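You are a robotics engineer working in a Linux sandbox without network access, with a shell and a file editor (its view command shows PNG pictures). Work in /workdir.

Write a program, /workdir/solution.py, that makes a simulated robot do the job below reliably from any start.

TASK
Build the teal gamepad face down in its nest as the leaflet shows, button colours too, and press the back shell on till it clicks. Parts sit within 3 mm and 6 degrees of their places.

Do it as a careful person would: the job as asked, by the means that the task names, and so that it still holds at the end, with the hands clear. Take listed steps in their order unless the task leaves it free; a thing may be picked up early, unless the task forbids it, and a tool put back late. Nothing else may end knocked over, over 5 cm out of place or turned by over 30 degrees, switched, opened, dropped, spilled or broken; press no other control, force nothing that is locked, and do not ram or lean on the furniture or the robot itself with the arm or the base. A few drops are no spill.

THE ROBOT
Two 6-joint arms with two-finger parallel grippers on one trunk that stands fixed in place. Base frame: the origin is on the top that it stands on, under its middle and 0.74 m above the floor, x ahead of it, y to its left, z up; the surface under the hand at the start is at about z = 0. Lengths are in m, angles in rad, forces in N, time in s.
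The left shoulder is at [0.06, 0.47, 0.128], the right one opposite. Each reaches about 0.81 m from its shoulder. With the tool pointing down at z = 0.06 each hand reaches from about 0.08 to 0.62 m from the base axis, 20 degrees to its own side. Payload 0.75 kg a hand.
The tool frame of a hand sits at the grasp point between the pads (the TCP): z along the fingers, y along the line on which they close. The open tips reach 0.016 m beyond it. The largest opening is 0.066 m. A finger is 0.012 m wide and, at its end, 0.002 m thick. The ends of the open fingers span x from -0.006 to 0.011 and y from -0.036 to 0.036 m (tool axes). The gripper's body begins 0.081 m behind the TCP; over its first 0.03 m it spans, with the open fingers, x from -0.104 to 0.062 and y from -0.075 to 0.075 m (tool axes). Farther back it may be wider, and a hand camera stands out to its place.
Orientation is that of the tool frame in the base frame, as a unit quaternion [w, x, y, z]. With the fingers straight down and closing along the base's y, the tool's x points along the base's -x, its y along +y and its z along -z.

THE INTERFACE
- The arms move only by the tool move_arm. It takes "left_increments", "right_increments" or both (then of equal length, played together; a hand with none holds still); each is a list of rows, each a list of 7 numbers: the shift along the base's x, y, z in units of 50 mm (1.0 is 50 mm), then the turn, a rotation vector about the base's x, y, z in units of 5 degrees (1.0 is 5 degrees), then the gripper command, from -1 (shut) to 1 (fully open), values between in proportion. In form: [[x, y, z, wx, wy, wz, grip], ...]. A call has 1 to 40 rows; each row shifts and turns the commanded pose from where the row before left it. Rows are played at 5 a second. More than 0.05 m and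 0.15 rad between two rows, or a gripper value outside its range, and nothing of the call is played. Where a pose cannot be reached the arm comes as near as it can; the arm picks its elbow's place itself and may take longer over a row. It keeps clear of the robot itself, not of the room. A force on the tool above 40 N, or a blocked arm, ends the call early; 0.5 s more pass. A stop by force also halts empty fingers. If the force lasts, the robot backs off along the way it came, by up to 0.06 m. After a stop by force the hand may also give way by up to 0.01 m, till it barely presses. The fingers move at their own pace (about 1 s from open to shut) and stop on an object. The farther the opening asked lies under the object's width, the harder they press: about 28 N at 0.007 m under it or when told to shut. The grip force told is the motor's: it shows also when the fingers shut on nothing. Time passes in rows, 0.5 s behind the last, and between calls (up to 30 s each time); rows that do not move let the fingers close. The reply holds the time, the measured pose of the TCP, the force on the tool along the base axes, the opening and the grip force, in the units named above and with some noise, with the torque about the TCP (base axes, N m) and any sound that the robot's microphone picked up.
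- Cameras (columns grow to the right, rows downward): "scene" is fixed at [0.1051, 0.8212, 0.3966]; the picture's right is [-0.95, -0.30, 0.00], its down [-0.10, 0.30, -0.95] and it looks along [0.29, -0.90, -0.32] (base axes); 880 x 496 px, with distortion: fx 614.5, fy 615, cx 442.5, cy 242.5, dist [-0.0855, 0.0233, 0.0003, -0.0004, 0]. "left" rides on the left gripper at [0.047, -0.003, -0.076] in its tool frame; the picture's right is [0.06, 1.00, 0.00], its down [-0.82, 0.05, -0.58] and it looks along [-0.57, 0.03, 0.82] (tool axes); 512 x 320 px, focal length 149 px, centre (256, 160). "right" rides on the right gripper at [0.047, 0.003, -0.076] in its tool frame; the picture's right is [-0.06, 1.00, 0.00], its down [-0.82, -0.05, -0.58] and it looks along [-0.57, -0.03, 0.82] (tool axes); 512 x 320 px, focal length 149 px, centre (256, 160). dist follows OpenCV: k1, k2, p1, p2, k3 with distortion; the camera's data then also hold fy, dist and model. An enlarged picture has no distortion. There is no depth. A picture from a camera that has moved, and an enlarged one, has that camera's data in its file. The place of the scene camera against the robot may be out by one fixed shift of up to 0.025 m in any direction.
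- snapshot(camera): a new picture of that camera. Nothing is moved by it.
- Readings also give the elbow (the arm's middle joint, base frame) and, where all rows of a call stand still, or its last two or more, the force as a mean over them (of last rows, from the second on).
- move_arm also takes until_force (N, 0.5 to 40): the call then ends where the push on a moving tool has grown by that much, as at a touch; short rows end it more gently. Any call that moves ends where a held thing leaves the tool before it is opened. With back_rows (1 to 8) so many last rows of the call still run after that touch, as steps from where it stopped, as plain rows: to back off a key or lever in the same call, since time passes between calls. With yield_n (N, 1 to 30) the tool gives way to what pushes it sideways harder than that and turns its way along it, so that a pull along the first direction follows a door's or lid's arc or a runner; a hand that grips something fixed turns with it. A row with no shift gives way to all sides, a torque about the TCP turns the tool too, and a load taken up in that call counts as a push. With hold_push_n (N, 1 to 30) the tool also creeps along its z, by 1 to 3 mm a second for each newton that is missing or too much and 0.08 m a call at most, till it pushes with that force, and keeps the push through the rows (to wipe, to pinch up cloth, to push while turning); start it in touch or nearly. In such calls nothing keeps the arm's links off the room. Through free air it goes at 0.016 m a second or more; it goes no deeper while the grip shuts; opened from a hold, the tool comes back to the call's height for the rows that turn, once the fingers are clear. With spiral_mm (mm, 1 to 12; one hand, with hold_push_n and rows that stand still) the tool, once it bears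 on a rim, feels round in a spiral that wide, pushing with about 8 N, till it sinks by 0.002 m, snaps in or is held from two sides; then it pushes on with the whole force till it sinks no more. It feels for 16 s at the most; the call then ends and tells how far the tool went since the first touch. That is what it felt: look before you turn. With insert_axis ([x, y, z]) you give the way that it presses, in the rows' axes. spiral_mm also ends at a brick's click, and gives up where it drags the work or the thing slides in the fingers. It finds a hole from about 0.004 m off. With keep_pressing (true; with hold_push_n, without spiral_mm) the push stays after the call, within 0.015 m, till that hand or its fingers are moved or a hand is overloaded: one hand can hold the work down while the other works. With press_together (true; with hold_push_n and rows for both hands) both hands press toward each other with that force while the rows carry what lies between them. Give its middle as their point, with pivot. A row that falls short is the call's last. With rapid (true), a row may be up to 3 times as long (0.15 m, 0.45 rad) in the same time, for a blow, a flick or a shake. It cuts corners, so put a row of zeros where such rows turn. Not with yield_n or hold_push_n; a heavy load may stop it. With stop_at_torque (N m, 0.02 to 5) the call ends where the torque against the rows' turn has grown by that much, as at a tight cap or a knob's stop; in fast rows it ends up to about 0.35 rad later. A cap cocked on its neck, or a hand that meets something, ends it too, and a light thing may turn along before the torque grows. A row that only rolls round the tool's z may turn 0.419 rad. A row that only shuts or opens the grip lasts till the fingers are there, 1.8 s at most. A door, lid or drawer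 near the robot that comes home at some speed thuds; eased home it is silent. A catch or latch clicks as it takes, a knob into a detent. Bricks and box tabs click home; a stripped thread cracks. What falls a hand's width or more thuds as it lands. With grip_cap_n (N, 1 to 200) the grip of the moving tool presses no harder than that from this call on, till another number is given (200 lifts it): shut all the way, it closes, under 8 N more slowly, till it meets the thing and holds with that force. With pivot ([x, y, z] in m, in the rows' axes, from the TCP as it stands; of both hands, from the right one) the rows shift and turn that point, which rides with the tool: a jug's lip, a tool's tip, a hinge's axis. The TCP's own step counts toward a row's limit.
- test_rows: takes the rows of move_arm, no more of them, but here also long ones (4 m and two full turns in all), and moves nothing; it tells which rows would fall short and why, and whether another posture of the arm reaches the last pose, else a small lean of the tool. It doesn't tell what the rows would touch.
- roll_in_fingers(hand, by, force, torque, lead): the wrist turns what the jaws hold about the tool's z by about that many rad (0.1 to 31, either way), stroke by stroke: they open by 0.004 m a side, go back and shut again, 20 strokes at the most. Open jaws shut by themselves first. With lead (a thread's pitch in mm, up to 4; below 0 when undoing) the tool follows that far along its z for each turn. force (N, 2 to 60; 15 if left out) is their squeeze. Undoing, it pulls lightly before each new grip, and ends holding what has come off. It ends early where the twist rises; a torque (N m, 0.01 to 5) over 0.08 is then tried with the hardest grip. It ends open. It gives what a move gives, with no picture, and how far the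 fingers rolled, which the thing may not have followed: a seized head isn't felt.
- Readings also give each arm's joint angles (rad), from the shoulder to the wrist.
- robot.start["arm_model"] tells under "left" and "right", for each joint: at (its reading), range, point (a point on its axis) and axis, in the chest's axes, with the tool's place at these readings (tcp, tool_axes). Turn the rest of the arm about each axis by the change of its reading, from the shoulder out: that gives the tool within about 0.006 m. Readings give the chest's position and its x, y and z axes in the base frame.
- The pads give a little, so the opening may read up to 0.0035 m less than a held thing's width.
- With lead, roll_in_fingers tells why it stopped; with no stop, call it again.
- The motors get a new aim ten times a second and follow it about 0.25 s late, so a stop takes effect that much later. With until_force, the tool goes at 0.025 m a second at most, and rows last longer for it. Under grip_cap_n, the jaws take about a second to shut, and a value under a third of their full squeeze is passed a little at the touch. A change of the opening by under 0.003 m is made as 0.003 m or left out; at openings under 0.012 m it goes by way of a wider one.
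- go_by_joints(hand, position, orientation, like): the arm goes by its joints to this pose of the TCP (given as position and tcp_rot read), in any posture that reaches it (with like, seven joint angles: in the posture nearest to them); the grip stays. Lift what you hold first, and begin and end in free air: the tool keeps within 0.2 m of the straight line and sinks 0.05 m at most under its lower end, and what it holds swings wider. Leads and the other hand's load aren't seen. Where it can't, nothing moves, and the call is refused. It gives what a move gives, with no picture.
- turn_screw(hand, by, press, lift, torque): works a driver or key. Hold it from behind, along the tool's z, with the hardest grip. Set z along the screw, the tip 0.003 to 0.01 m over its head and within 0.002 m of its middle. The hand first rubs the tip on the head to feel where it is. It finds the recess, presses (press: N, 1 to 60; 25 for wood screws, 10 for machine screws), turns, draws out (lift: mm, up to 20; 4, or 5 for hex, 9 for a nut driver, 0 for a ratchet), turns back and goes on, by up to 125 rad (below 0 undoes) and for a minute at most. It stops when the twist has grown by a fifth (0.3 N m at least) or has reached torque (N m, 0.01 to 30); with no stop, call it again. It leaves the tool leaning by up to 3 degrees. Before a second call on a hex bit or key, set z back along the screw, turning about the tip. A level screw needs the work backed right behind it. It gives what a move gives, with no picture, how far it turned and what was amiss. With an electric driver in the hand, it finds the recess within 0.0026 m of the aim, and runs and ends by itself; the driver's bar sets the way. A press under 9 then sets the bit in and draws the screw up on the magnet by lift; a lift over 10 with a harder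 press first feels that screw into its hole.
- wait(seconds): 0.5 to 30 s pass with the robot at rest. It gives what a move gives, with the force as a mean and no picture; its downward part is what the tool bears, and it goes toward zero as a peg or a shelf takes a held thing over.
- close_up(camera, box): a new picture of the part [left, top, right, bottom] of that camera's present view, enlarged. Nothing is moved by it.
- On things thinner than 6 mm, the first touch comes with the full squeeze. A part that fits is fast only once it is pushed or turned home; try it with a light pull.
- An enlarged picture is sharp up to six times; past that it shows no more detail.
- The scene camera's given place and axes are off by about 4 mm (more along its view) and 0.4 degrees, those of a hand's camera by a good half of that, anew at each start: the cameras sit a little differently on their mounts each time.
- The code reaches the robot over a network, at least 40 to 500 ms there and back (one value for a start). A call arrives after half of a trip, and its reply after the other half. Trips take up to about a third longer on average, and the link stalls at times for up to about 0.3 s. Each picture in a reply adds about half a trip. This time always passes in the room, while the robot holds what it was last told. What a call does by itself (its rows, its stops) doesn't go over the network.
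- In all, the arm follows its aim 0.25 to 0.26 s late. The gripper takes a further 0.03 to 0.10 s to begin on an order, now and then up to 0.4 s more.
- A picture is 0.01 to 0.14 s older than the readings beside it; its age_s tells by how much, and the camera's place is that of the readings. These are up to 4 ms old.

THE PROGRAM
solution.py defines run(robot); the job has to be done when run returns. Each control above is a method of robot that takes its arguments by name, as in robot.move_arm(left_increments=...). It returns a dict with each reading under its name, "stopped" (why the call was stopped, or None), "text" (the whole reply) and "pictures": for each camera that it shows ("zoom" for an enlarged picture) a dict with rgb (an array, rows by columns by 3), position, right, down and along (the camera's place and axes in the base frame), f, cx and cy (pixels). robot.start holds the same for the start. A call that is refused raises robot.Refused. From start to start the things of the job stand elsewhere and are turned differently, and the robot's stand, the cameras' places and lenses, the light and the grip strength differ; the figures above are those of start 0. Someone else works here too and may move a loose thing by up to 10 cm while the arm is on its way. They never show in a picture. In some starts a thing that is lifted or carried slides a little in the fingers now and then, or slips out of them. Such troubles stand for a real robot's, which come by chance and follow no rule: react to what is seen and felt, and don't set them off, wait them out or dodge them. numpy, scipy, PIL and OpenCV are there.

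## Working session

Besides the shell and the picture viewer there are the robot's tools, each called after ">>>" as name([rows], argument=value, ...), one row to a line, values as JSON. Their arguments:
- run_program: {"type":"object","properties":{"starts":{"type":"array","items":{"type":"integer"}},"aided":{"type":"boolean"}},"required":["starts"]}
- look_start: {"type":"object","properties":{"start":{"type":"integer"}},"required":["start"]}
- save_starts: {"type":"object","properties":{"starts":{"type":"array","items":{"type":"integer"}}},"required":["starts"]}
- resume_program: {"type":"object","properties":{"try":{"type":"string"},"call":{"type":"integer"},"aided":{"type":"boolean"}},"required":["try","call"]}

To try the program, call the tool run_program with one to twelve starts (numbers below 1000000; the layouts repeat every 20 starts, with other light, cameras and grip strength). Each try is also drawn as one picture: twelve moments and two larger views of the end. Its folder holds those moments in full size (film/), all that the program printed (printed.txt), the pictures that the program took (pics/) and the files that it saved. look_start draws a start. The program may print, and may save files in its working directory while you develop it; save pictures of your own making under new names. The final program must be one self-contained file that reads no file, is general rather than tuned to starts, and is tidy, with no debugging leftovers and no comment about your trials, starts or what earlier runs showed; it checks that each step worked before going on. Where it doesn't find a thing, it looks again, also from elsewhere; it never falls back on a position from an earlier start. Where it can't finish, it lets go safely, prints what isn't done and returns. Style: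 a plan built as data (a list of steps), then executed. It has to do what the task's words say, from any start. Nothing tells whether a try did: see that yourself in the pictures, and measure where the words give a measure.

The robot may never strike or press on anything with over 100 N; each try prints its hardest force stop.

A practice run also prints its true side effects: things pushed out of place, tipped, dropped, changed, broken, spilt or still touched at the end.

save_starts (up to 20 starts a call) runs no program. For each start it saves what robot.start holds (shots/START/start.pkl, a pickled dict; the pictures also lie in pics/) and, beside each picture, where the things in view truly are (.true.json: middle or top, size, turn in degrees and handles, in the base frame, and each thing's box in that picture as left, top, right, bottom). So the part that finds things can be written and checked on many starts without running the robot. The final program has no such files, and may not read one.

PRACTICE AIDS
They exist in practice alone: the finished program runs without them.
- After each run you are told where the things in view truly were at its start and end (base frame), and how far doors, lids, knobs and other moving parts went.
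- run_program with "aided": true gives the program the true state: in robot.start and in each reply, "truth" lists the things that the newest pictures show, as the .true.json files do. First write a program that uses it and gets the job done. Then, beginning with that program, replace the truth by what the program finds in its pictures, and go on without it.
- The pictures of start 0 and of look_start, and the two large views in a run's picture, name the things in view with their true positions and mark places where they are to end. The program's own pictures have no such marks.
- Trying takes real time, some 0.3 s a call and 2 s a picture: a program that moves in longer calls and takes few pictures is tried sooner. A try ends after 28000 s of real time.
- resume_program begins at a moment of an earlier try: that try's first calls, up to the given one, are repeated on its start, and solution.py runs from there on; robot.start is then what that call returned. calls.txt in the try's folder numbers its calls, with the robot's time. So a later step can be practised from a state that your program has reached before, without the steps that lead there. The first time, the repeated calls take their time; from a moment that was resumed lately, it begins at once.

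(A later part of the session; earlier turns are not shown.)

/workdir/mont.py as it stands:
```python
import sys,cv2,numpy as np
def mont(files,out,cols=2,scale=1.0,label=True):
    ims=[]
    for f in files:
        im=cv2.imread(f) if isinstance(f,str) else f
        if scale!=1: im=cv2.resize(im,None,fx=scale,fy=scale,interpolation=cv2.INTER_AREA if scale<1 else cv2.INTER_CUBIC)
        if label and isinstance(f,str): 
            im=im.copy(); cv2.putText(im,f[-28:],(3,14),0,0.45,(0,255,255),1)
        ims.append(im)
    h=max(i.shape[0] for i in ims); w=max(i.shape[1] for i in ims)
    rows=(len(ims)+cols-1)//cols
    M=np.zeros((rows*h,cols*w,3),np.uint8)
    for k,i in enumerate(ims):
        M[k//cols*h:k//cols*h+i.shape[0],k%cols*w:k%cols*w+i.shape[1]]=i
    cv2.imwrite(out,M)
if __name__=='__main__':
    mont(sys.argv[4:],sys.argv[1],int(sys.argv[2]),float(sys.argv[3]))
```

View /workdir/v/a.png

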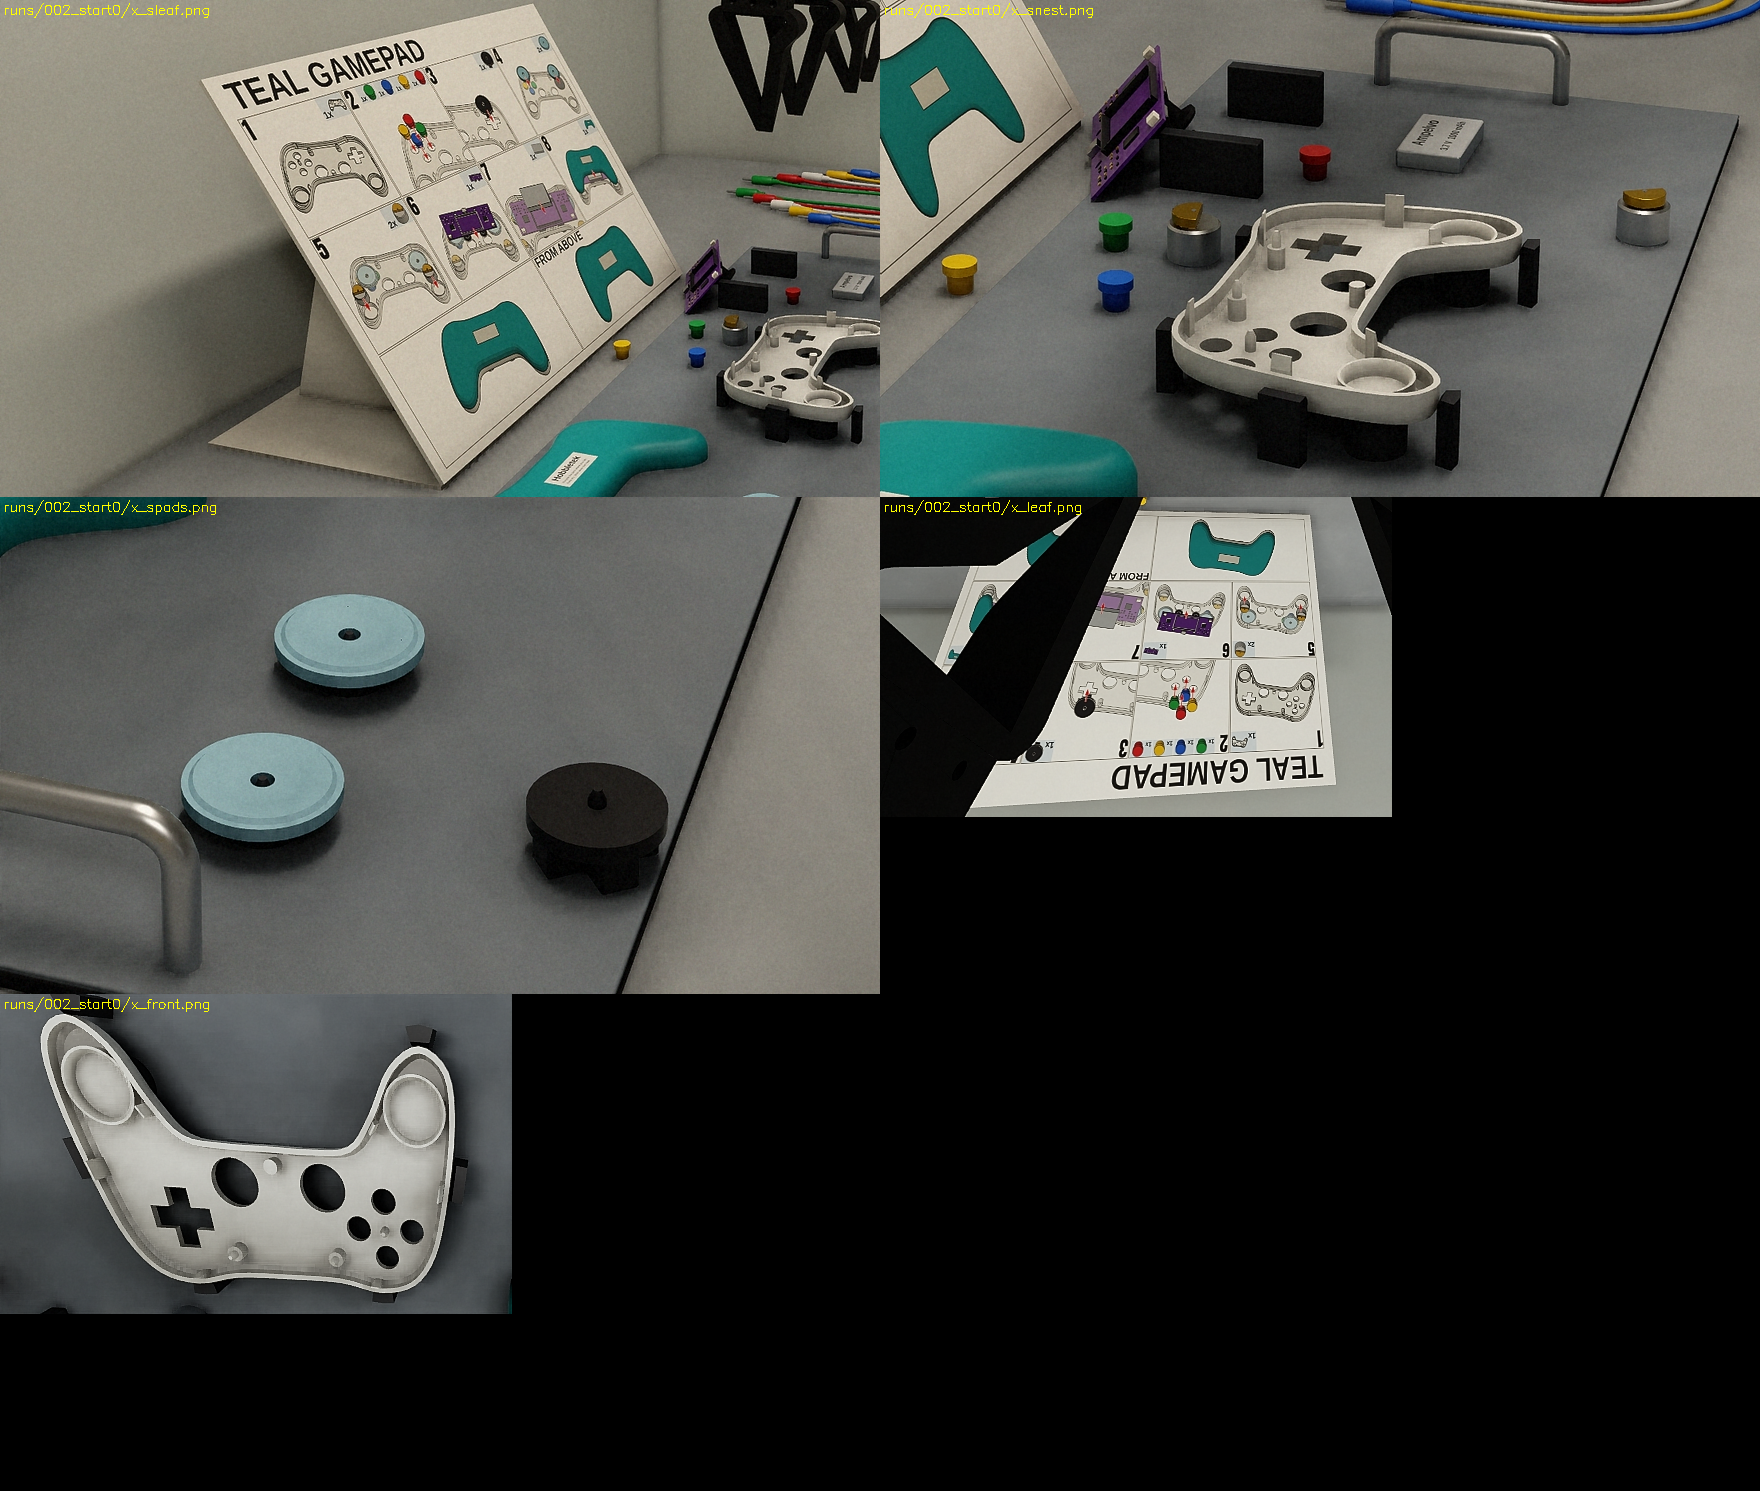

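View /workdir/runs/003_start6/x_all.png

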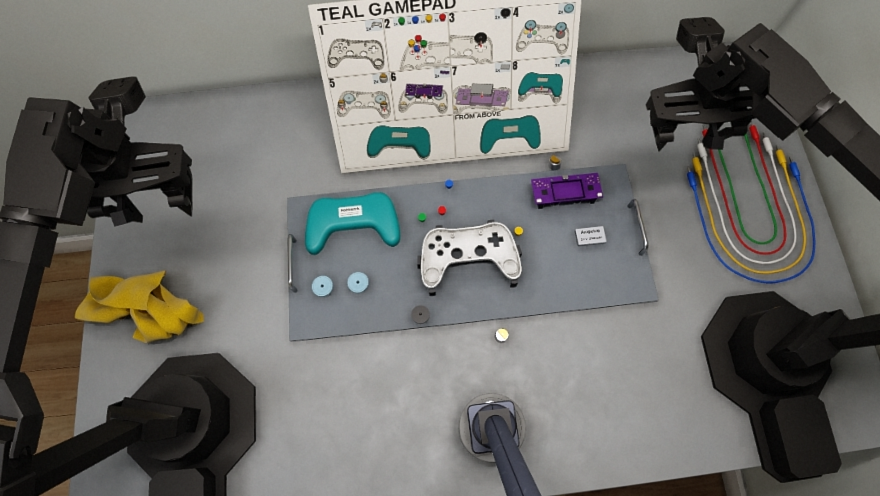

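```bash
cd /workdir; cat > solution.py <<'E'
import numpy as np, cv2, time, pickle
def run(robot):
    def sv(n,p): cv2.imwrite(n+'.png',p['rgb'][...,::-1])
    r=robot.move_arm(left_increments=[[0,0.7,0.0,0,0,0,1]]*6,right_increments=[[0,-0.8,0.0,0,0,0,1]]*6)
    for k,b in enumerate([[312,5,458,80],[440,0,586,75],[320,62,466,130],[440,55,586,125],[400,215,540,295],[510,160,640,250]]):
        r=robot.close_up(camera='scene',box=b); sv(f'x_l{k}',r['pictures']['zoom'])
E
```

```text
(no output)
```

>>> run_program(starts=[6])

```text
start 6: the program ran to its end; ended at 3 s after 7 calls; force stops 0; side effects: none; picture: runs/004_start6/film.png
truly, at the start (base frame, m): red pad button middle [0.369, 0.036, 0.013], turned -77.0 degrees; yellow pad button middle [0.316, -0.091, 0.013], turned -153.0 degrees; blue pad button middle [0.419, 0.018, 0.013], turned 178.0 degrees; green pad button middle [0.36, 0.072, 0.013], turned -54.0 degrees; direction cross middle [0.189, 0.091, 0.014], turned -79.0 degrees; contact pad middle [0.255, 0.19, 0.016], turned -90.0 degrees; contact pad middle [0.255, 0.25, 0.016], turned -90.0 degrees; main board middle [0.38, -0.185, 0.022], turned -90.0 degrees; flat battery middle [0.295, -0.215, 0.011], turned -90.0 degrees; upright rumble motor middle [0.443, -0.179, 0.013], turned 29.0 degrees; upright rumble motor middle [0.141, -0.037, 0.011], turned -147.0 degrees; teal back shell middle [0.366, 0.195, 0.015], turned -90.0 degrees; front shell middle [0.278, 0.0, 0.032], turned -90.0 degrees; grey work board middle [0.3, 0.0, 0.022], turned -90.0 degrees; teal gamepad leaflet middle [0.565, 0.0, 0.133], turned -90.0 degrees; blue jack plug middle [0.388, -0.426, 0.006], turned -90.0 degrees
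truly, at the end (base frame, m): red pad button middle [0.369, 0.036, 0.013], turned -77.0 degrees; yellow pad button middle [0.316, -0.091, 0.013], turned -153.0 degrees; blue pad button middle [0.419, 0.018, 0.013], turned 178.0 degrees; green pad button middle [0.36, 0.072, 0.013], turned -54.0 degrees; direction cross middle [0.189, 0.091, 0.014], turned -79.0 degrees; contact pad middle [0.255, 0.19, 0.016], turned -90.0 degrees; contact pad middle [0.255, 0.25, 0.016], turned -90.0 degrees; main board middle [0.38, -0.185, 0.022], turned -90.0 degrees; flat battery middle [0.295, -0.215, 0.011], turned -90.0 degrees; upright rumble motor middle [0.443, -0.179, 0.013], turned 29.0 degrees; upright rumble motor middle [0.141, -0.037, 0.011], turned -147.0 degrees; teal back shell middle [0.366, 0.195, 0.015], turned -90.0 degrees; blue jack plug middle [0.388, -0.426, 0.006], turned -90.0 degrees; yellow jack plug middle [0.416, -0.444, 0.006], turned -90.0 degrees; white jack plug middle [0.444, -0.462, 0.006], turned -90.0 degrees; yellow cloth middle [0.249, 0.551, 0.023], its own corners [[0.248, 0.558, 0.001], [0.219, 0.457, 0.001], [0.232, 0.527, 0.06], [0.27, 0.669, 0.001]], 22% lying open
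```

```bash
cd /workdir; rm v/a.png; d=$(ls -d runs/* | tail -1); python3 mont.py v/a.png 2 1 $d/x_l{0,1,2,3,4,5}.png
```

```text
(no output)
```

View /workdir/v/a.png

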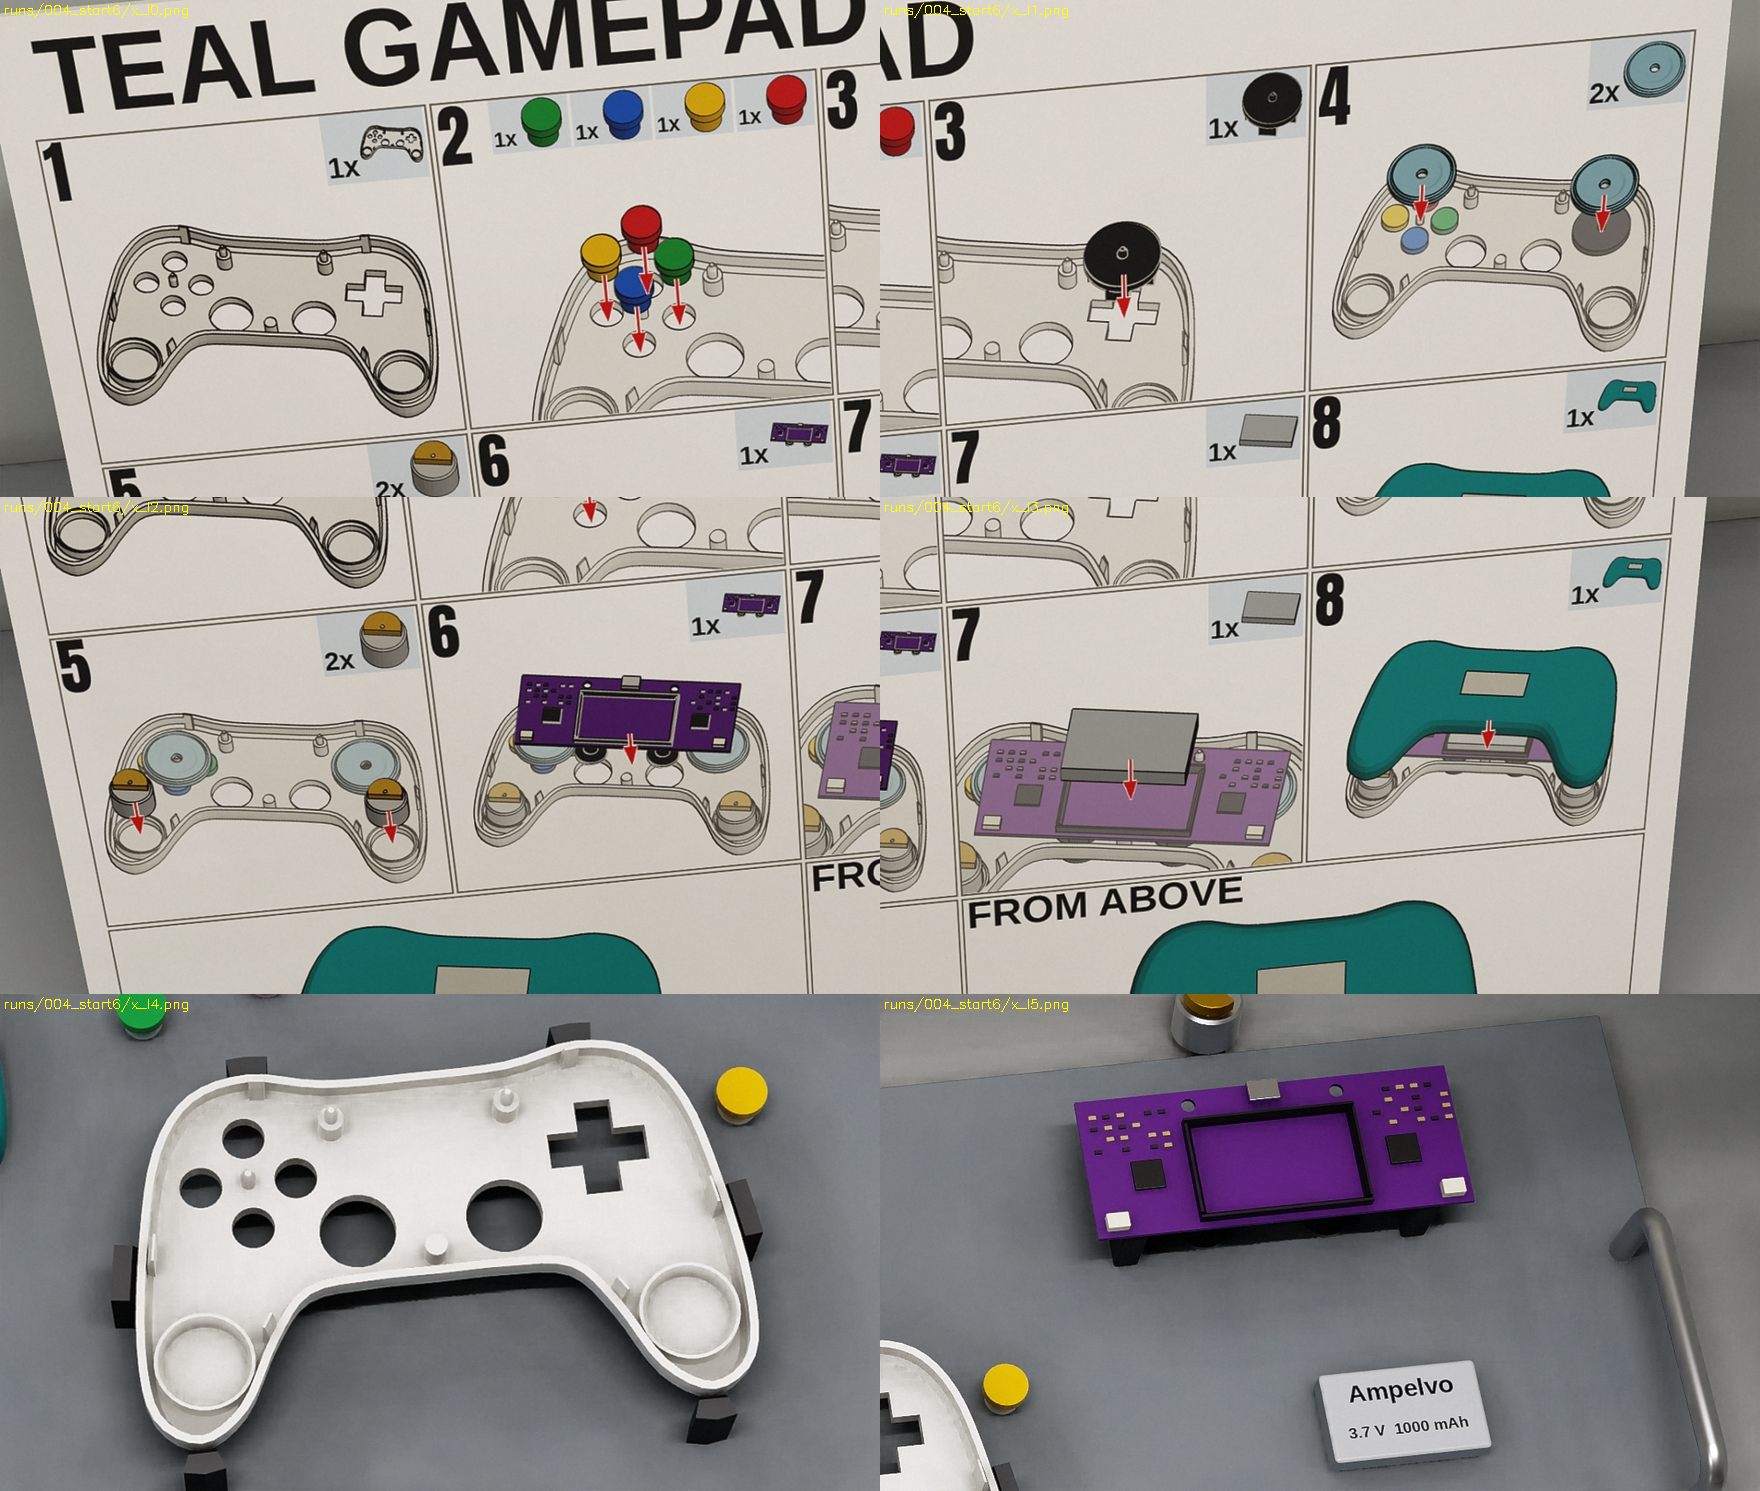

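```bash
cd /workdir; mkdir -p dev; cat > dev/base0.py <<'E'
import numpy as np, cv2, time, pickle
from scipy.spatial.transform import Rotation as Rot
def q2R(q): return Rot.from_quat([q[1],q[2],q[3],q[0]]).as_matrix()
def rv(R): return Rot.from_matrix(R).as_rotvec()
def Rv(v): return Rot.from_rotvec(v).as_matrix()
DOWN=np.diag([-1.,1,-1])
def down(yaw_deg,tilt=(0,0)): return Rv(np.radians([tilt[0],tilt[1],0]))@Rv([0,0,np.radians(yaw_deg)])@DOWN
LOG=[]
class Arm:
    def __init__(s,robot,h):
        s.r=robot; s.h=h; s.last=robot.start
        s.p=np.array(robot.start[h+'_position']); s.R=q2R(robot.start[h+'_tcp_rot']); s.g=1.0
    def rows(s,rows,**k):
        r=s.r.move_arm(**{s.h+'_increments':[list(map(float,x)) for x in rows]},**k)
        for x in rows:
            s.p=s.p+np.array(x[:3])*0.05; s.R=Rv(np.radians(5*np.array(x[3:6])))@s.R; s.g=x[6]
        s.last=r
        LOG.append(dict(kind='move',h=s.h,p=s.p.copy(),R=s.R.copy(),rows=rows,k=k,r={a:b for a,b in r.items() if a not in('pictures','text')}))
        return r
    def go(s,p=None,R=None,g=None,step=0.03,hold=0,**k):
        p=s.p if p is None else np.array(p,float); R=s.R if R is None else R; g=s.g if g is None else g
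        d=p-s.p; w=rv(R@s.R.T); n=int(max(1,np.ceil(np.linalg.norm(d)/step),np.ceil(np.linalg.norm(w)/0.13)))
        rows=[list(d/n/0.05)+list(np.degrees(w)/n/5)+[g]]*n+[[0]*6+[g]]*hold
        while len(rows)>40: s.rows(rows[:40],**k); rows=rows[40:]
        return s.rows(rows,**k)
    def pos(s): return np.array(s.last[s.h+'_position'])
    def rot(s): return q2R(s.last[s.h+'_tcp_rot'])
    def pic(s,box=None,tag='',cam=None):
        cam=cam or s.h
        r=s.r.snapshot(camera=cam) if box is None else s.r.close_up(camera=cam,box=[float(b) for b in box])
        p=r['pictures'][cam if box is None else 'zoom']
        LOG.append(dict(kind='pic',h=s.h,cam=cam,tag=tag,pic=p,box=box,p=s.p.copy(),R=s.R.copy(),truth=r.get('truth'),r={a:b for a,b in s.last.items() if a not in('pictures','text')}))
        return p
def proj(p,X):
    d=np.array(X)-p['position']
    x=d@p['right']/(d@p['along']); y=d@p['down']/(d@p['along'])
    if 'dist' in p:
        k=p['dist']; r2=x*x+y*y; s=1+k[0]*r2+k[1]*r2*r2; x*=s;y*=s
    return np.stack([p['cx']+p['f']*x,p['cy']+p['f']*y],-1)
def run(robot):
    t=time.time()
    try: main(robot)
    finally:
        pickle.dump(dict(log=LOG,start={k:v for k,v in robot.start.items()}),open('log.pkl','wb')); print('real',round(time.time()-t,1))
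E
cat > dev/e1.py <<'E'
def main(robot):
    L=Arm(robot,'left'); R=Arm(robot,'right')
    R.go([0.33,-0.35,0.23])
    L.go([0.30,0.04,0.09],down(0))
    for ax in range(3):
        for sg in [1]*8+[-1]*16+[1]*8:
            d=np.zeros(3); d[ax]=sg*0.001
            L.go(L.p+d)
    for k in range(3):
        r=robot.wait(seconds=1); LOG.append(dict(kind='move',h='left',p=L.p.copy(),R=L.R.copy(),rows=[],k={},r=r))
    rng=np.random.default_rng(0)
    for k in range(40):
        L.go(np.array([0.30,0.04,0.10])+rng.uniform(-1,1,3)*0.02,down(rng.uniform(-10,10),rng.uniform(-5,5,2)),step=0.01)
E
cat dev/base0.py dev/e1.py > solution.py
```

```text
(no output)
```

>>> run_program(starts=[6])

```text
start 6: the program ran to its end; ended at 146 s after 141 calls; force stops 0; side effects: none; picture: runs/005_start6/film.png
truly, at the start (base frame, m): red pad button middle [0.369, 0.036, 0.013], turned -77.0 degrees; yellow pad button middle [0.316, -0.091, 0.013], turned -153.0 degrees; blue pad button middle [0.419, 0.018, 0.013], turned 178.0 degrees; green pad button middle [0.36, 0.072, 0.013], turned -54.0 degrees; direction cross middle [0.189, 0.091, 0.014], turned -79.0 degrees; contact pad middle [0.255, 0.19, 0.016], turned -90.0 degrees; contact pad middle [0.255, 0.25, 0.016], turned -90.0 degrees; main board middle [0.38, -0.185, 0.022], turned -90.0 degrees; flat battery middle [0.295, -0.215, 0.011], turned -90.0 degrees; upright rumble motor middle [0.443, -0.179, 0.013], turned 29.0 degrees; upright rumble motor middle [0.141, -0.037, 0.011], turned -147.0 degrees; teal back shell middle [0.366, 0.195, 0.015], turned -90.0 degrees; front shell middle [0.278, 0.0, 0.032], turned -90.0 degrees; grey work board middle [0.3, 0.0, 0.022], turned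 -90.0 degrees; teal gamepad leaflet middle [0.565, 0.0, 0.133], turned -90.0 degrees; blue jack plug middle [0.388, -0.426, 0.006], turned -90.0 degrees
truly, at the end (base frame, m): red pad button middle [0.369, 0.036, 0.013], turned -77.0 degrees; yellow pad button middle [0.316, -0.091, 0.013], turned -153.0 degrees; blue pad button middle [0.419, 0.018, 0.013], turned 178.0 degrees; green pad button middle [0.36, 0.072, 0.013], turned -54.0 degrees; direction cross middle [0.189, 0.091, 0.014], turned -79.0 degrees; contact pad middle [0.255, 0.19, 0.016], turned -90.0 degrees; contact pad middle [0.255, 0.25, 0.016], turned -90.0 degrees; main board middle [0.38, -0.185, 0.022], turned -90.0 degrees; flat battery middle [0.295, -0.215, 0.011], turned -90.0 degrees; upright rumble motor middle [0.443, -0.179, 0.013], turned 29.0 degrees; upright rumble motor middle [0.141, -0.037, 0.011], turned -147.0 degrees; teal back shell middle [0.366, 0.195, 0.015], turned -90.0 degrees; front shell middle [0.278, 0.0, 0.032], turned -90.0 degrees; grey work board middle [0.3, 0.0, 0.022], turned -90.0 degrees; blue jack plug middle [0.388, -0.426, 0.006], turned -90.0 degrees; yellow jack plug middle [0.416, -0.444, 0.006], turned -90.0 degrees
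real 110.1
```

```bash
cd /workdir; cat > dev/kin.py <<'E'
import numpy as np
from scipy.spatial.transform import Rotation as Rot
def q2R(q): return Rot.from_quat([q[1],q[2],q[3],q[0]]).as_matrix()
def rv(R): return Rot.from_matrix(R).as_rotvec()
def Rv(v): return Rot.from_rotvec(v).as_matrix()
IDX=[0,1,3,4,5,6]
class Kin:
    def __init__(s,start,h):
        m=start['arm_model'][h]; c=np.array(start['chest position'])
        c=np.array([0,0,0.128])
        s.at=np.array(m['at'])[IDX]; s.pt=np.array(m['point'])[IDX]+c; s.ax=np.array(m['axis'])[IDX]; s.ax/=np.linalg.norm(s.ax,axis=1)[:,None]
        s.tcp=np.array(m['tcp'])+c; U,_,V=np.linalg.svd(np.array(m['tool_axes']).T); s.R0=U@V
    def fk(s,q,jac=False):
        R=np.eye(3); t=np.zeros(3); A=[];P=[]
        for i in range(6):
            A.append(R@s.ax[i]); P.append(R@s.pt[i]+t)
            Ri=Rv(s.ax[i]*(q[i]-s.at[i])); t=R@(s.pt[i]-Ri@s.pt[i])+t; R=R@Ri
        p=R@s.tcp+t
        if jac:
            A=np.array(A);P=np.array(P)
            return p,R@s.R0,np.vstack([np.cross(A,p-P).T,A.T])
        return p,R@s.R0
    def ik(s,p,R,q):
        q=np.array(q,float)
        for _ in range(30):
            a,B,J=s.fk(q,True); e=np.r_[p-a,rv(R@B.T)]
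            d=np.linalg.solve(J,e); q+=d*min(1,0.3/max(1e-9,abs(d).max()))
            if abs(d).max()<1e-7: break
        return q
E
cat > dev/a1.py <<'E'
import pickle,sys; from kin import *
np.set_printoptions(precision=1,suppress=True,linewidth=200,formatter={'float':lambda x:f'{x:5.1f}'})
D=pickle.load(open(sys.argv[1]+'/log.pkl','rb')); K=Kin(D['start'],'left')
for i,e in enumerate(D['log']):
    if e['h']!='left': continue
    r=e['r']; q=np.array(r['left_joint angles'])[IDX]; p=np.array(r['left_position']); R=q2R(r['left_tcp_rot'])
    qc=K.ik(e['p'],e['R'],q); pf,Rf=K.fk(q)
    if (i<35 or 66<i<100) and i%2==0 or 98<=i<118: print(i,(e['p']-[.3,.04,.09])*1e3,(p-[.3,.04,.09])*1e3,'dq',(q-qc)*1e3,'fk',(pf-p)*1e3,'F',np.array(r['left_wrist_force']))
E
cd dev; python3 a1.py ../runs/005_start6
```

```text
2 [  1.0  -0.0  -0.0] [ -1.3   5.8  -0.1] dq [ -1.7 -16.9  29.5   1.2  -6.5   0.2] fk [ -0.1  -0.2  -0.2] F [ -5.3  10.2  -0.7]
4 [  3.0  -0.0  -0.0] [ -0.4   4.3  -0.2] dq [  1.8 -16.5  28.5  -0.8  -8.9   3.7] fk [  0.2  -0.1  -0.0] F [ -6.2   9.4  -1.0]
6 [  5.0  -0.0  -0.0] [  0.8   3.8  -0.8] dq [  3.3 -17.0  30.6  -0.8 -11.4   6.2] fk [  0.3   0.1   0.3] F [ -6.2   9.6  -1.2]
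8 [  7.0  -0.0  -0.0] [  3.3   3.0  -0.5] dq [  2.8 -14.6  28.7  -0.7 -11.9   5.8] fk [  0.3   0.5  -0.6] F [ -5.7   9.6  -2.4]
10 [  7.0  -0.0  -0.0] [  4.5   2.9  -0.3] dq [  1.8 -13.6  22.7  -0.7  -9.9   2.8] fk [  0.1  -0.2   0.4] F [ -1.3   2.2   1.0]
12 [  5.0  -0.0  -0.0] [  4.5   2.9  -0.4] dq [ -1.7  -8.0  16.6  -0.8  -5.4  -0.8] fk [ -0.2   0.2  -0.5] F [  0.4  -1.4   1.8]
14 [  3.0  -0.0  -0.0] [  3.4   2.4  -0.6] dq [ -4.2  -4.5  10.5  -0.8  -2.9  -1.3] fk [  0.5   0.5  -0.3] F [  3.3  -4.9   2.4]
16 [  1.0  -0.0  -0.0] [  1.6   3.3  -3.0] dq [ -3.7  -0.9  13.5  -0.8  -4.5  -0.8] fk [ -0.2   0.1  -0.5] F [  2.9  -5.6   1.4]
18 [ -1.0  -0.0  -0.0] [ -0.5   3.6  -5.4] dq [ -4.3   2.6  14.6  -0.8  -7.1  -1.3] fk [  0.2  -0.2  -0.1] F [  3.7  -7.0   2.4]
20 [ -3.0  -0.0  -0.0] [ -2.8   3.3  -6.2] dq [ -3.8   6.0  12.8  -0.8  -4.7  -0.9] fk [  0.2   0.1  -0.5] F [  4.3  -7.3   1.3]
22 [ -5.0  -0.0  -0.0] [ -5.1   3.1  -7.6] dq [ -2.4   9.5  12.0  -0.8  -2.4  -1.5] fk [ -0.3   0.4  -0.5] F [  4.3  -8.2   0.2]
24 [ -7.0  -0.0  -0.0] [ -6.5   3.5  -9.4] dq [ -4.0  10.9  13.3  -0.8  -5.0  -1.1] fk [ -0.1   0.2   0.2] F [  4.7  -5.9   1.4]
26 [ -7.0  -0.0  -0.0] [ -8.5   2.9 -10.1] dq [ -1.0  10.9  14.3  -0.8  -7.0  -0.1] fk [  0.6   0.0   0.7] F [  1.6  -4.3  -0.6]
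28 [ -5.0  -0.0  -0.0] [ -8.2   3.1  -9.9] dq [  2.6   7.5  20.0  -0.8  -9.4   3.5] fk [  0.3  -0.2   0.5] F [ -1.3   1.7  -1.7]
30 [ -3.0  -0.0  -0.0] [ -6.6   3.6  -9.2] dq [  3.2   4.0  24.8  -0.8  -9.7   4.1] fk [ -0.0   0.1   0.0] F [ -2.8   5.2  -3.2]
32 [ -1.0  -0.0  -0.0] [ -4.8   4.3  -8.7] dq [  2.7  -0.4  30.6  -0.8 -12.1   3.7] fk [ -0.1   0.3   0.0] F [ -3.2   5.8  -3.2]
34 [  0.0   1.0  -0.0] [ -2.8   3.9  -6.6] dq [  2.5   1.0  21.3  -0.8 -10.1   5.4] fk [ -0.0  -0.1  -0.1] F [ -0.3   0.7  -1.3]
68 [  0.0  -0.0   3.0] [ -2.6   2.6  -8.6] dq [  3.5  12.3  20.6  -2.8 -11.8   4.4] fk [ -0.2   0.1  -0.4] F [  0.6  -1.0  -2.4]
70 [  0.0  -0.0   5.0] [ -2.5   3.2  -7.8] dq [  3.5  14.0  22.7  -2.8 -12.5   4.4] fk [ -0.6  -0.1  -0.7] F [  0.0  -1.4  -3.1]
72 [  0.0  -0.0   7.0] [ -2.9   4.3  -7.0] dq [  1.5  13.6  24.9  -2.8 -11.3   4.4] fk [  0.3  -0.1   0.1] F [ -2.7   3.2  -4.8]
74 [  0.0  -0.0   7.0] [ -2.9   4.1  -6.7] dq [  1.5  13.6  22.9  -2.8  -9.3   4.4] fk [  0.4  -0.0   0.4] F [ -0.1  -0.2  -3.0]
76 [  0.0  -0.0   5.0] [ -2.6   3.9  -6.2] dq [  1.5  12.0  18.7  -2.8  -3.5   4.4] fk [  0.1   0.2  -0.1] F [  2.0  -4.2  -0.9]
78 [  0.0  -0.0   3.0] [ -2.2   3.1  -6.1] dq [  1.5   8.3  16.6  -2.8  -4.8   4.4] fk [  0.2   0.2   0.2] F [  5.7  -9.2   0.4]
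80 [  0.0  -0.0   1.0] [ -1.9   2.8  -6.2] dq [  1.5   6.7  12.6  -2.8  -2.1   4.4] fk [  0.1  -0.1   0.3] F [  3.8  -7.0   1.2]
82 [  0.0  -0.0  -1.0] [ -1.8   2.3  -7.3] dq [  1.5   5.0  12.6  -2.8  -3.4   4.4] fk [  0.2   0.2   0.2] F [  4.0  -7.5   1.1]
84 [  0.0  -0.0  -3.0] [ -1.5   2.0  -7.7] dq [  1.5   3.2   9.7  -2.8  -1.8   4.4] fk [  0.1   0.0   0.3] F [  2.3  -4.3   1.6]
86 [  0.0  -0.0  -5.0] [ -1.8   2.6  -9.2] dq [  1.5   1.5  11.8  -2.8  -1.1   4.4] fk [  0.1  -0.0   0.1] F [  1.3  -2.0   0.7]
88 [  0.0  -0.0  -7.0] [ -1.8   2.9 -10.8] dq [  1.5  -0.4  14.0  -2.8  -2.5   4.4] fk [ -0.0  -0.1  -0.1] F [  0.7  -2.2   1.1]
90 [  0.0  -0.0  -7.0] [ -1.6   2.9 -11.4] dq [  1.5  -0.4  16.0  -2.8  -6.5   4.4] fk [ -0.1  -0.3  -0.1] F [  3.1  -6.1   1.9]
92 [  0.0  -0.0  -5.0] [ -1.7   3.2 -11.4] dq [  1.5   1.5  19.8  -2.8 -10.1   4.4] fk [ -0.2  -0.2  -0.1] F [ -1.1   2.2  -2.4]
94 [  0.0  -0.0  -3.0] [ -2.1   3.7 -11.1] dq [  1.5   3.2  23.7  -2.8 -11.8   4.4] fk [ -0.2  -0.0  -0.3] F [ -0.8   1.3  -2.4]
96 [  0.0  -0.0  -1.0] [ -2.4   4.2 -10.8] dq [  1.5   4.0  27.6  -2.8 -14.4   4.4] fk [ -0.1  -0.0  -0.1] F [ -1.7   0.4  -1.1]
98 [  0.0  -0.0  -0.0] [ -2.3   4.4 -10.0] dq [  1.5   4.8  27.6  -2.8 -13.3   4.4] fk [ -0.4  -0.0  -0.4] F [ -1.5   3.0  -3.1]
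99 [  0.0  -0.0  -0.0] [ -2.2   4.2  -9.6] dq [  1.5   4.8  26.6  -2.8 -12.3   4.4] fk [ -0.4   0.1  -0.5] F [ -1.7   1.5  -2.2]
100 [  0.0  -0.0  -0.0] [ -2.1   4.1  -9.4] dq [  1.5   4.8  24.6  -2.8 -12.3   4.4] fk [ -0.2  -0.3  -0.1] F [ -1.2   2.5  -1.6]
101 [  5.5  -9.2  -8.4] [  2.3  -5.4  -9.4] dq [  4.0 -20.8  39.2  -4.8 -21.9   7.6] fk [ -0.1  -0.2   0.2] F [ -6.6  11.1  -2.6]
102 [  4.3   9.2  11.7] [  3.3  12.1  -2.2] dq [ -0.7  23.2   9.6  -2.2  -2.1  -6.3] fk [  0.3   0.0  -0.0] F [  6.6 -10.7   0.2]
103 [ 14.3 -18.7  19.2] [ 10.9 -15.6  18.1] dq [  5.6 -20.0  39.7  -4.3 -21.5   4.5] fk [ -0.4  -0.3  -0.2] F [ -7.1  11.1  -3.8]
104 [ -8.0  -3.1  -8.9] [ -8.5   1.1 -22.8] dq [ -2.4  25.3   7.2  -2.3   2.1   0.6] fk [  0.1  -0.1  -0.5] F [  6.4 -11.3   0.6]
105 [  4.6  -4.7  29.9] [  0.5  -2.1  14.5] dq [  7.8  12.0  31.8  -7.7 -17.7  -1.6] fk [  0.0   0.0   0.1] F [ -2.8   2.5  -4.4]
106 [  7.5  -4.4  -4.6] [  6.3  -0.9 -19.1] dq [ -0.1  20.4  13.5  -3.7  -6.7   7.9] fk [  0.3  -0.2   0.4] F [  6.1 -11.9   0.1]
107 [ -0.6  15.6  27.4] [ -1.7  15.8  13.7] dq [  4.5  23.5   7.7  -3.9  -8.9   1.6] fk [ -0.4  -0.4   0.2] F [  5.2 -10.3   0.1]
108 [  3.8  -6.5   5.7] [  0.4  -0.8   5.5] dq [  4.7 -20.6  33.8 -11.6 -10.8   1.4] fk [  0.2  -0.4   0.3] F [ -5.5   8.5  -0.8]
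109 [-16.6  13.3  21.5] [-16.8  14.2   8.5] dq [  1.2  19.4  12.2  -0.1 -14.0   8.7] fk [ -0.7  -0.4   0.2] F [  5.4 -10.3   1.1]
110 [ -6.6 -14.0   8.0] [-11.1  -8.9   8.5] dq [  8.1 -19.6  31.4  -8.7  -6.7   1.2] fk [ -0.4  -0.4  -0.1] F [ -4.9   7.6   0.3]
111 [ -3.8 -12.1  -6.4] [ -7.3  -9.2  -5.6] dq [  5.4 -22.6  35.1  -7.5 -20.6   5.2] fk [  0.3   0.5   0.1] F [ -6.0   8.8  -0.9]
112 [-12.0  17.7   4.6] [-14.4  18.8  -8.2] dq [  4.0  18.8  13.2  -0.7 -11.2   8.2] fk [ -0.2  -0.1   0.2] F [  4.2 -10.3  -1.8]
113 [ -2.4  18.2  10.0] [ -6.1  22.3   0.0] dq [  2.1   1.8  31.8  -1.1 -16.0  -6.2] fk [  0.3   0.2   0.1] F [ -3.6   3.7  -3.7]
114 [ 18.0  -1.6  20.3] [ 14.0   1.6  20.1] dq [  2.9 -21.4  38.6   1.4 -18.7  -0.7] fk [ -0.2   0.3  -0.4] F [ -7.0   9.4  -3.3]
115 [ -3.4   9.4  18.4] [ -2.8  13.2   5.4] dq [ -1.7  21.2   8.2  -9.0  -0.7  -3.6] fk [  0.2  -0.2   0.3] F [  6.9 -10.0   0.5]
116 [ 17.1  18.7  -9.4] [ 13.1  21.7  -9.2] dq [  6.2 -20.2  34.1  -4.0 -18.5   5.8] fk [ -0.3  -0.4  -0.1] F [ -7.3   9.5  -1.0]
117 [-14.0  18.9  25.6] [-14.2  21.5  13.3] dq [ -0.9  19.9   8.9   0.1  -4.8  -5.0] fk [ -0.4  -0.8   0.4] F [  5.2 -10.4   0.8]
```

```bash
cd /workdir; cat > dev/e2.py <<'E'
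def zbox(p,pts,m=4):
    uv=proj(p,np.array(pts)); a=uv.min(0)-m; b=uv.max(0)+m
    return [max(0,a[0]),max(0,a[1]),min(512,b[0]),min(320,b[1])]
def main(robot):
    L=Arm(robot,'left'); R=Arm(robot,'right')
    S=np.array([0.278,0,0.032])
    cs=[S+[a*0.06,b*0.09,0] for a in(-1,1) for b in(-1,1)]
    R.go([0.33,-0.35,0.23])
    rng=np.random.default_rng(1)
    for A,sg in((L,1),(R,-1)):
        poses=[([0.0,0,0.13],0,(0,0)),([0.0,0,0.06],0,(0,0)),([0.02,0.05,0.04],0,(0,0)),([0.02,-0.05,0.04],0,(0,0)),
          ([0.0,0,0.08],45*sg,(0,0)),([0.0,0,0.08],-45*sg,(0,0)),([0.0,0,0.08],-90*sg,(0,0)),([0.0,0.03*sg,0.04],-90*sg,(0,0)),([0.0,0,0.08],-135*sg,(0,0)),([0,0,0.08],-170*sg,(0,0)),([0,0,0.08],-80*sg,(0,0)),
          ([0.02,0,0.10],0,(0,30)),([-0.03,0,0.07],0,(0,-25)),([0,0.03,0.08],0,(-25,0)),([0,-0.03,0.08],0,(25,0)),([0.0,0,0.2],0,(0,20)),([0,0,0.08],80*sg,(0,0)),([0.0,0,0.13],0,(0,0))]
        for d,y,t in poses:
            A.go(S+d,down(y,t),hold=1)
            p=A.pic(tag='full'); A.pic(zbox(p,cs),tag='zoom')
        A.go([0.33,0.35*sg,0.23])
E
cat dev/base0.py dev/e2.py > solution.py
```

```text
(no output)
```

>>> run_program(starts=[6])

```text
start 6: the program ran to its end; ended at 108 s after 111 calls; force stops 0; side effects: none; picture: runs/006_start6/film.png
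truly, at the start (base frame, m): red pad button middle [0.369, 0.036, 0.013], turned -77.0 degrees; yellow pad button middle [0.316, -0.091, 0.013], turned -153.0 degrees; blue pad button middle [0.419, 0.018, 0.013], turned 178.0 degrees; green pad button middle [0.36, 0.072, 0.013], turned -54.0 degrees; direction cross middle [0.189, 0.091, 0.014], turned -79.0 degrees; contact pad middle [0.255, 0.19, 0.016], turned -90.0 degrees; contact pad middle [0.255, 0.25, 0.016], turned -90.0 degrees; main board middle [0.38, -0.185, 0.022], turned -90.0 degrees; flat battery middle [0.295, -0.215, 0.011], turned -90.0 degrees; upright rumble motor middle [0.443, -0.179, 0.013], turned 29.0 degrees; upright rumble motor middle [0.141, -0.037, 0.011], turned -147.0 degrees; teal back shell middle [0.366, 0.195, 0.015], turned -90.0 degrees; front shell middle [0.278, 0.0, 0.032], turned -90.0 degrees; grey work board middle [0.3, 0.0, 0.022], turned -90.0 degrees; teal gamepad leaflet middle [0.565, 0.0, 0.133], turned -90.0 degrees; blue jack plug middle [0.388, -0.426, 0.006], turned -90.0 degrees
truly, at the end (base frame, m): red pad button middle [0.368, 0.031, 0.013], turned -77.0 degrees; yellow pad button middle [0.315, -0.096, 0.013], turned -153.0 degrees; blue pad button middle [0.418, 0.013, 0.013], turned 178.0 degrees; green pad button middle [0.358, 0.067, 0.013], turned -53.0 degrees; direction cross middle [0.188, 0.086, 0.014], turned -79.0 degrees; contact pad middle [0.253, 0.185, 0.016], turned -90.0 degrees; contact pad middle [0.253, 0.245, 0.016], turned -90.0 degrees; main board middle [0.379, -0.19, 0.022], turned -90.0 degrees; flat battery middle [0.294, -0.22, 0.011], turned -90.0 degrees; upright rumble motor middle [0.441, -0.18, 0.011],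 turned 34.0 degrees; upright rumble motor middle [0.141, -0.037, 0.011], turned -147.0 degrees; teal back shell middle [0.364, 0.19, 0.015], turned -90.0 degrees; blue jack plug middle [0.388, -0.426, 0.006], turned -90.0 degrees; yellow jack plug middle [0.416, -0.444, 0.006], turned -90.0 degrees; white jack plug middle [0.444, -0.462, 0.006], turned -90.0 degrees; red patch lead middle [0.331, -0.528, 0.002]
real 112.3
```

```bash
cd /workdir; cat > dev/show.py <<'E'
import pickle,sys,cv2,numpy as np
sys.path.insert(0,'/workdir'); from mont import mont
D=pickle.load(open(sys.argv[1]+'/log.pkl','rb'))
P=[e for e in D['log'] if e['kind']=='pic']
ims=[]
for i in map(int,sys.argv[3:]):
    im=P[i]['pic']['rgb'][...,::-1].copy(); cv2.putText(im,f"{i} {P[i]['tag']}",(3,14),0,0.45,(0,255,255),1); ims.append(im)
mont(ims,'/workdir/v/a.png',int(sys.argv[2]))
E
python3 dev/show.py runs/006_start6 3 0 1 2 4 6 12 14 23 25
```

```text
(no output)
```

View /workdir/v/a.png

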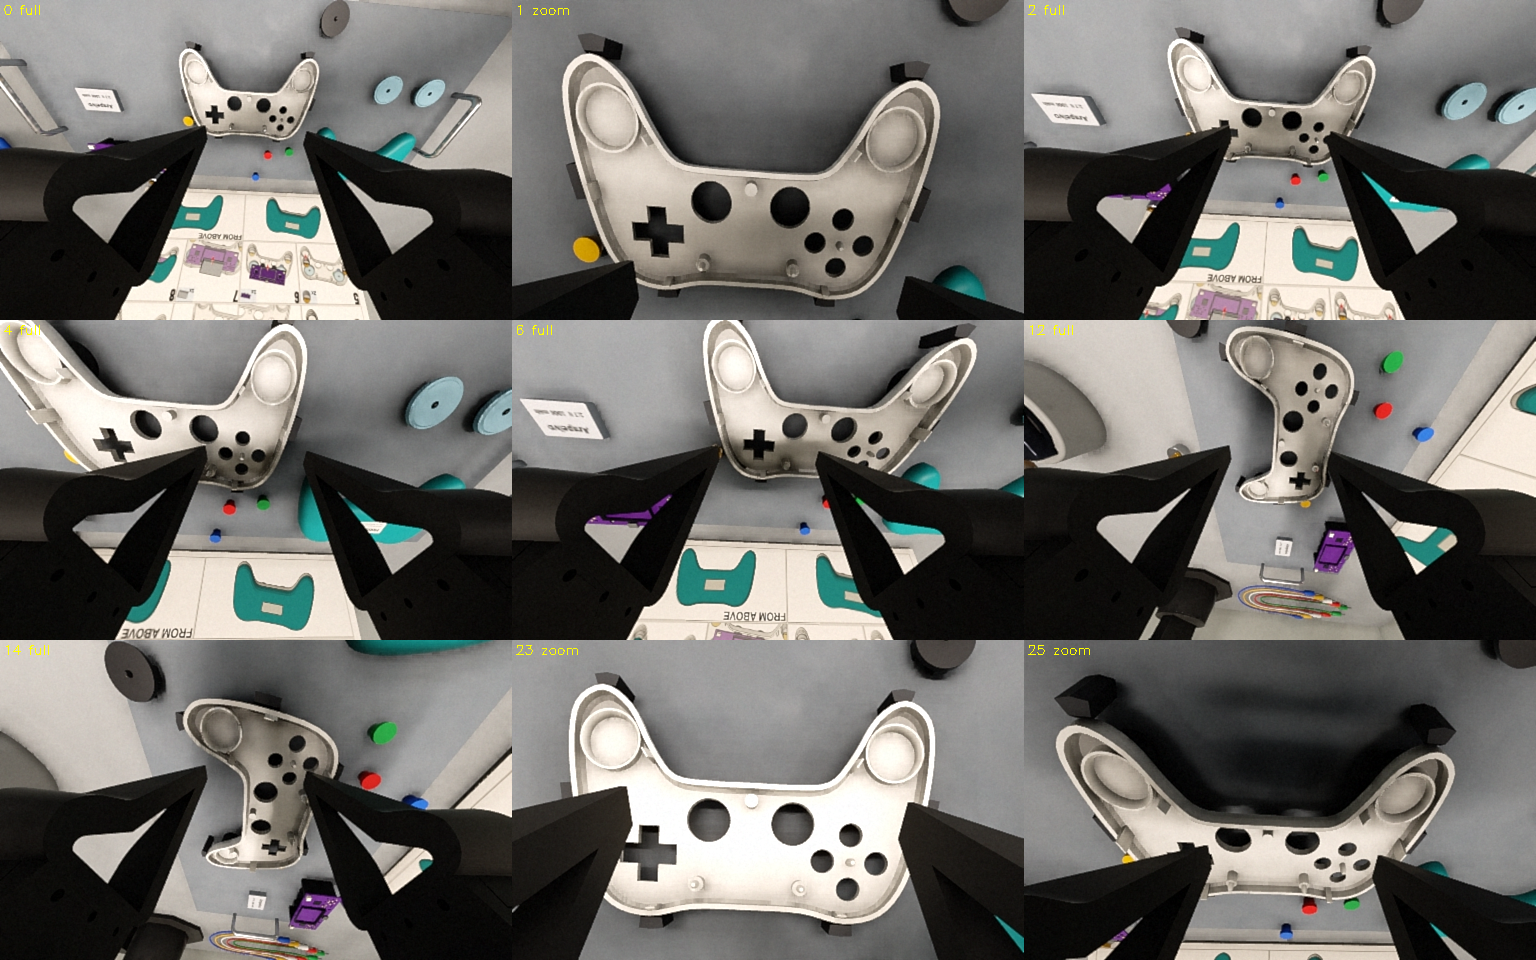

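```bash
cd /workdir; cat > dev/rect.py <<'E'
import numpy as np, cv2, json
def loadpic(path):
    p=json.load(open(path+'.json')); p={k:(np.array(v) if isinstance(v,list) else v) for k,v in p.items()}
    p['rgb']=cv2.imread(path+'.png')[...,::-1].copy(); return p
def proj(p,X):
    d=np.array(X)-p['position']
    x=d@p['right']/(d@p['along']); y=d@p['down']/(d@p['along'])
    if 'dist' in p:
        k=p['dist']; r2=x*x+y*y; s=1+k[0]*r2+k[1]*r2*r2; x*=s;y*=s
    return np.stack([p['cx']+p['f']*x,p['cy']+p['f']*y],-1)
def rect(p,c,z,hx,hy,s=8,grid=10):
    """top view, x up, y left; s px per mm"""
    ys=np.arange(hy*s,-hy*s,-1)/s; xs=np.arange(hx*s,-hx*s,-1)/s
    Y,X=np.meshgrid(ys,xs); P=np.stack([c[0]+X/1e3,c[1]+Y/1e3,X*0+z],-1)
    uv=proj(p,P).astype(np.float32)-0.5
    im=cv2.remap(p['rgb'][...,::-1].copy(),uv[...,0],uv[...,1],cv2.INTER_CUBIC)
    if grid:
      o=im.copy()
      for y in range(-int(hy//grid)*grid,int(hy)+1,grid):
        u=int((hy-y)*s); cv2.line(o,(u,0),(u,im.shape[0]),(0,0,255),1); cv2.putText(im,str(y),(u+2,12),0,0.4,(0,255,255),1)
      for x in range(-int(hx//grid)*grid,int(hx)+1,grid):
        v=int((hx-x)*s); cv2.line(o,(0,v),(im.shape[1],v),(0,0,255),1); cv2.putText(im,str(x),(2,v-2),0,0.4,(0,255,255),1)
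      im=cv2.addWeighted(im,0.7,o,0.3,0)
    return im
E
cd dev; python3 -c "
from rect import *
p=loadpic('../runs/004_start6/pics/005_zoom')
cv2.imwrite('../v/a.png',rect(p,[0.278,0],0.024,75,105,s=7))"
```

```text
(no output)
```

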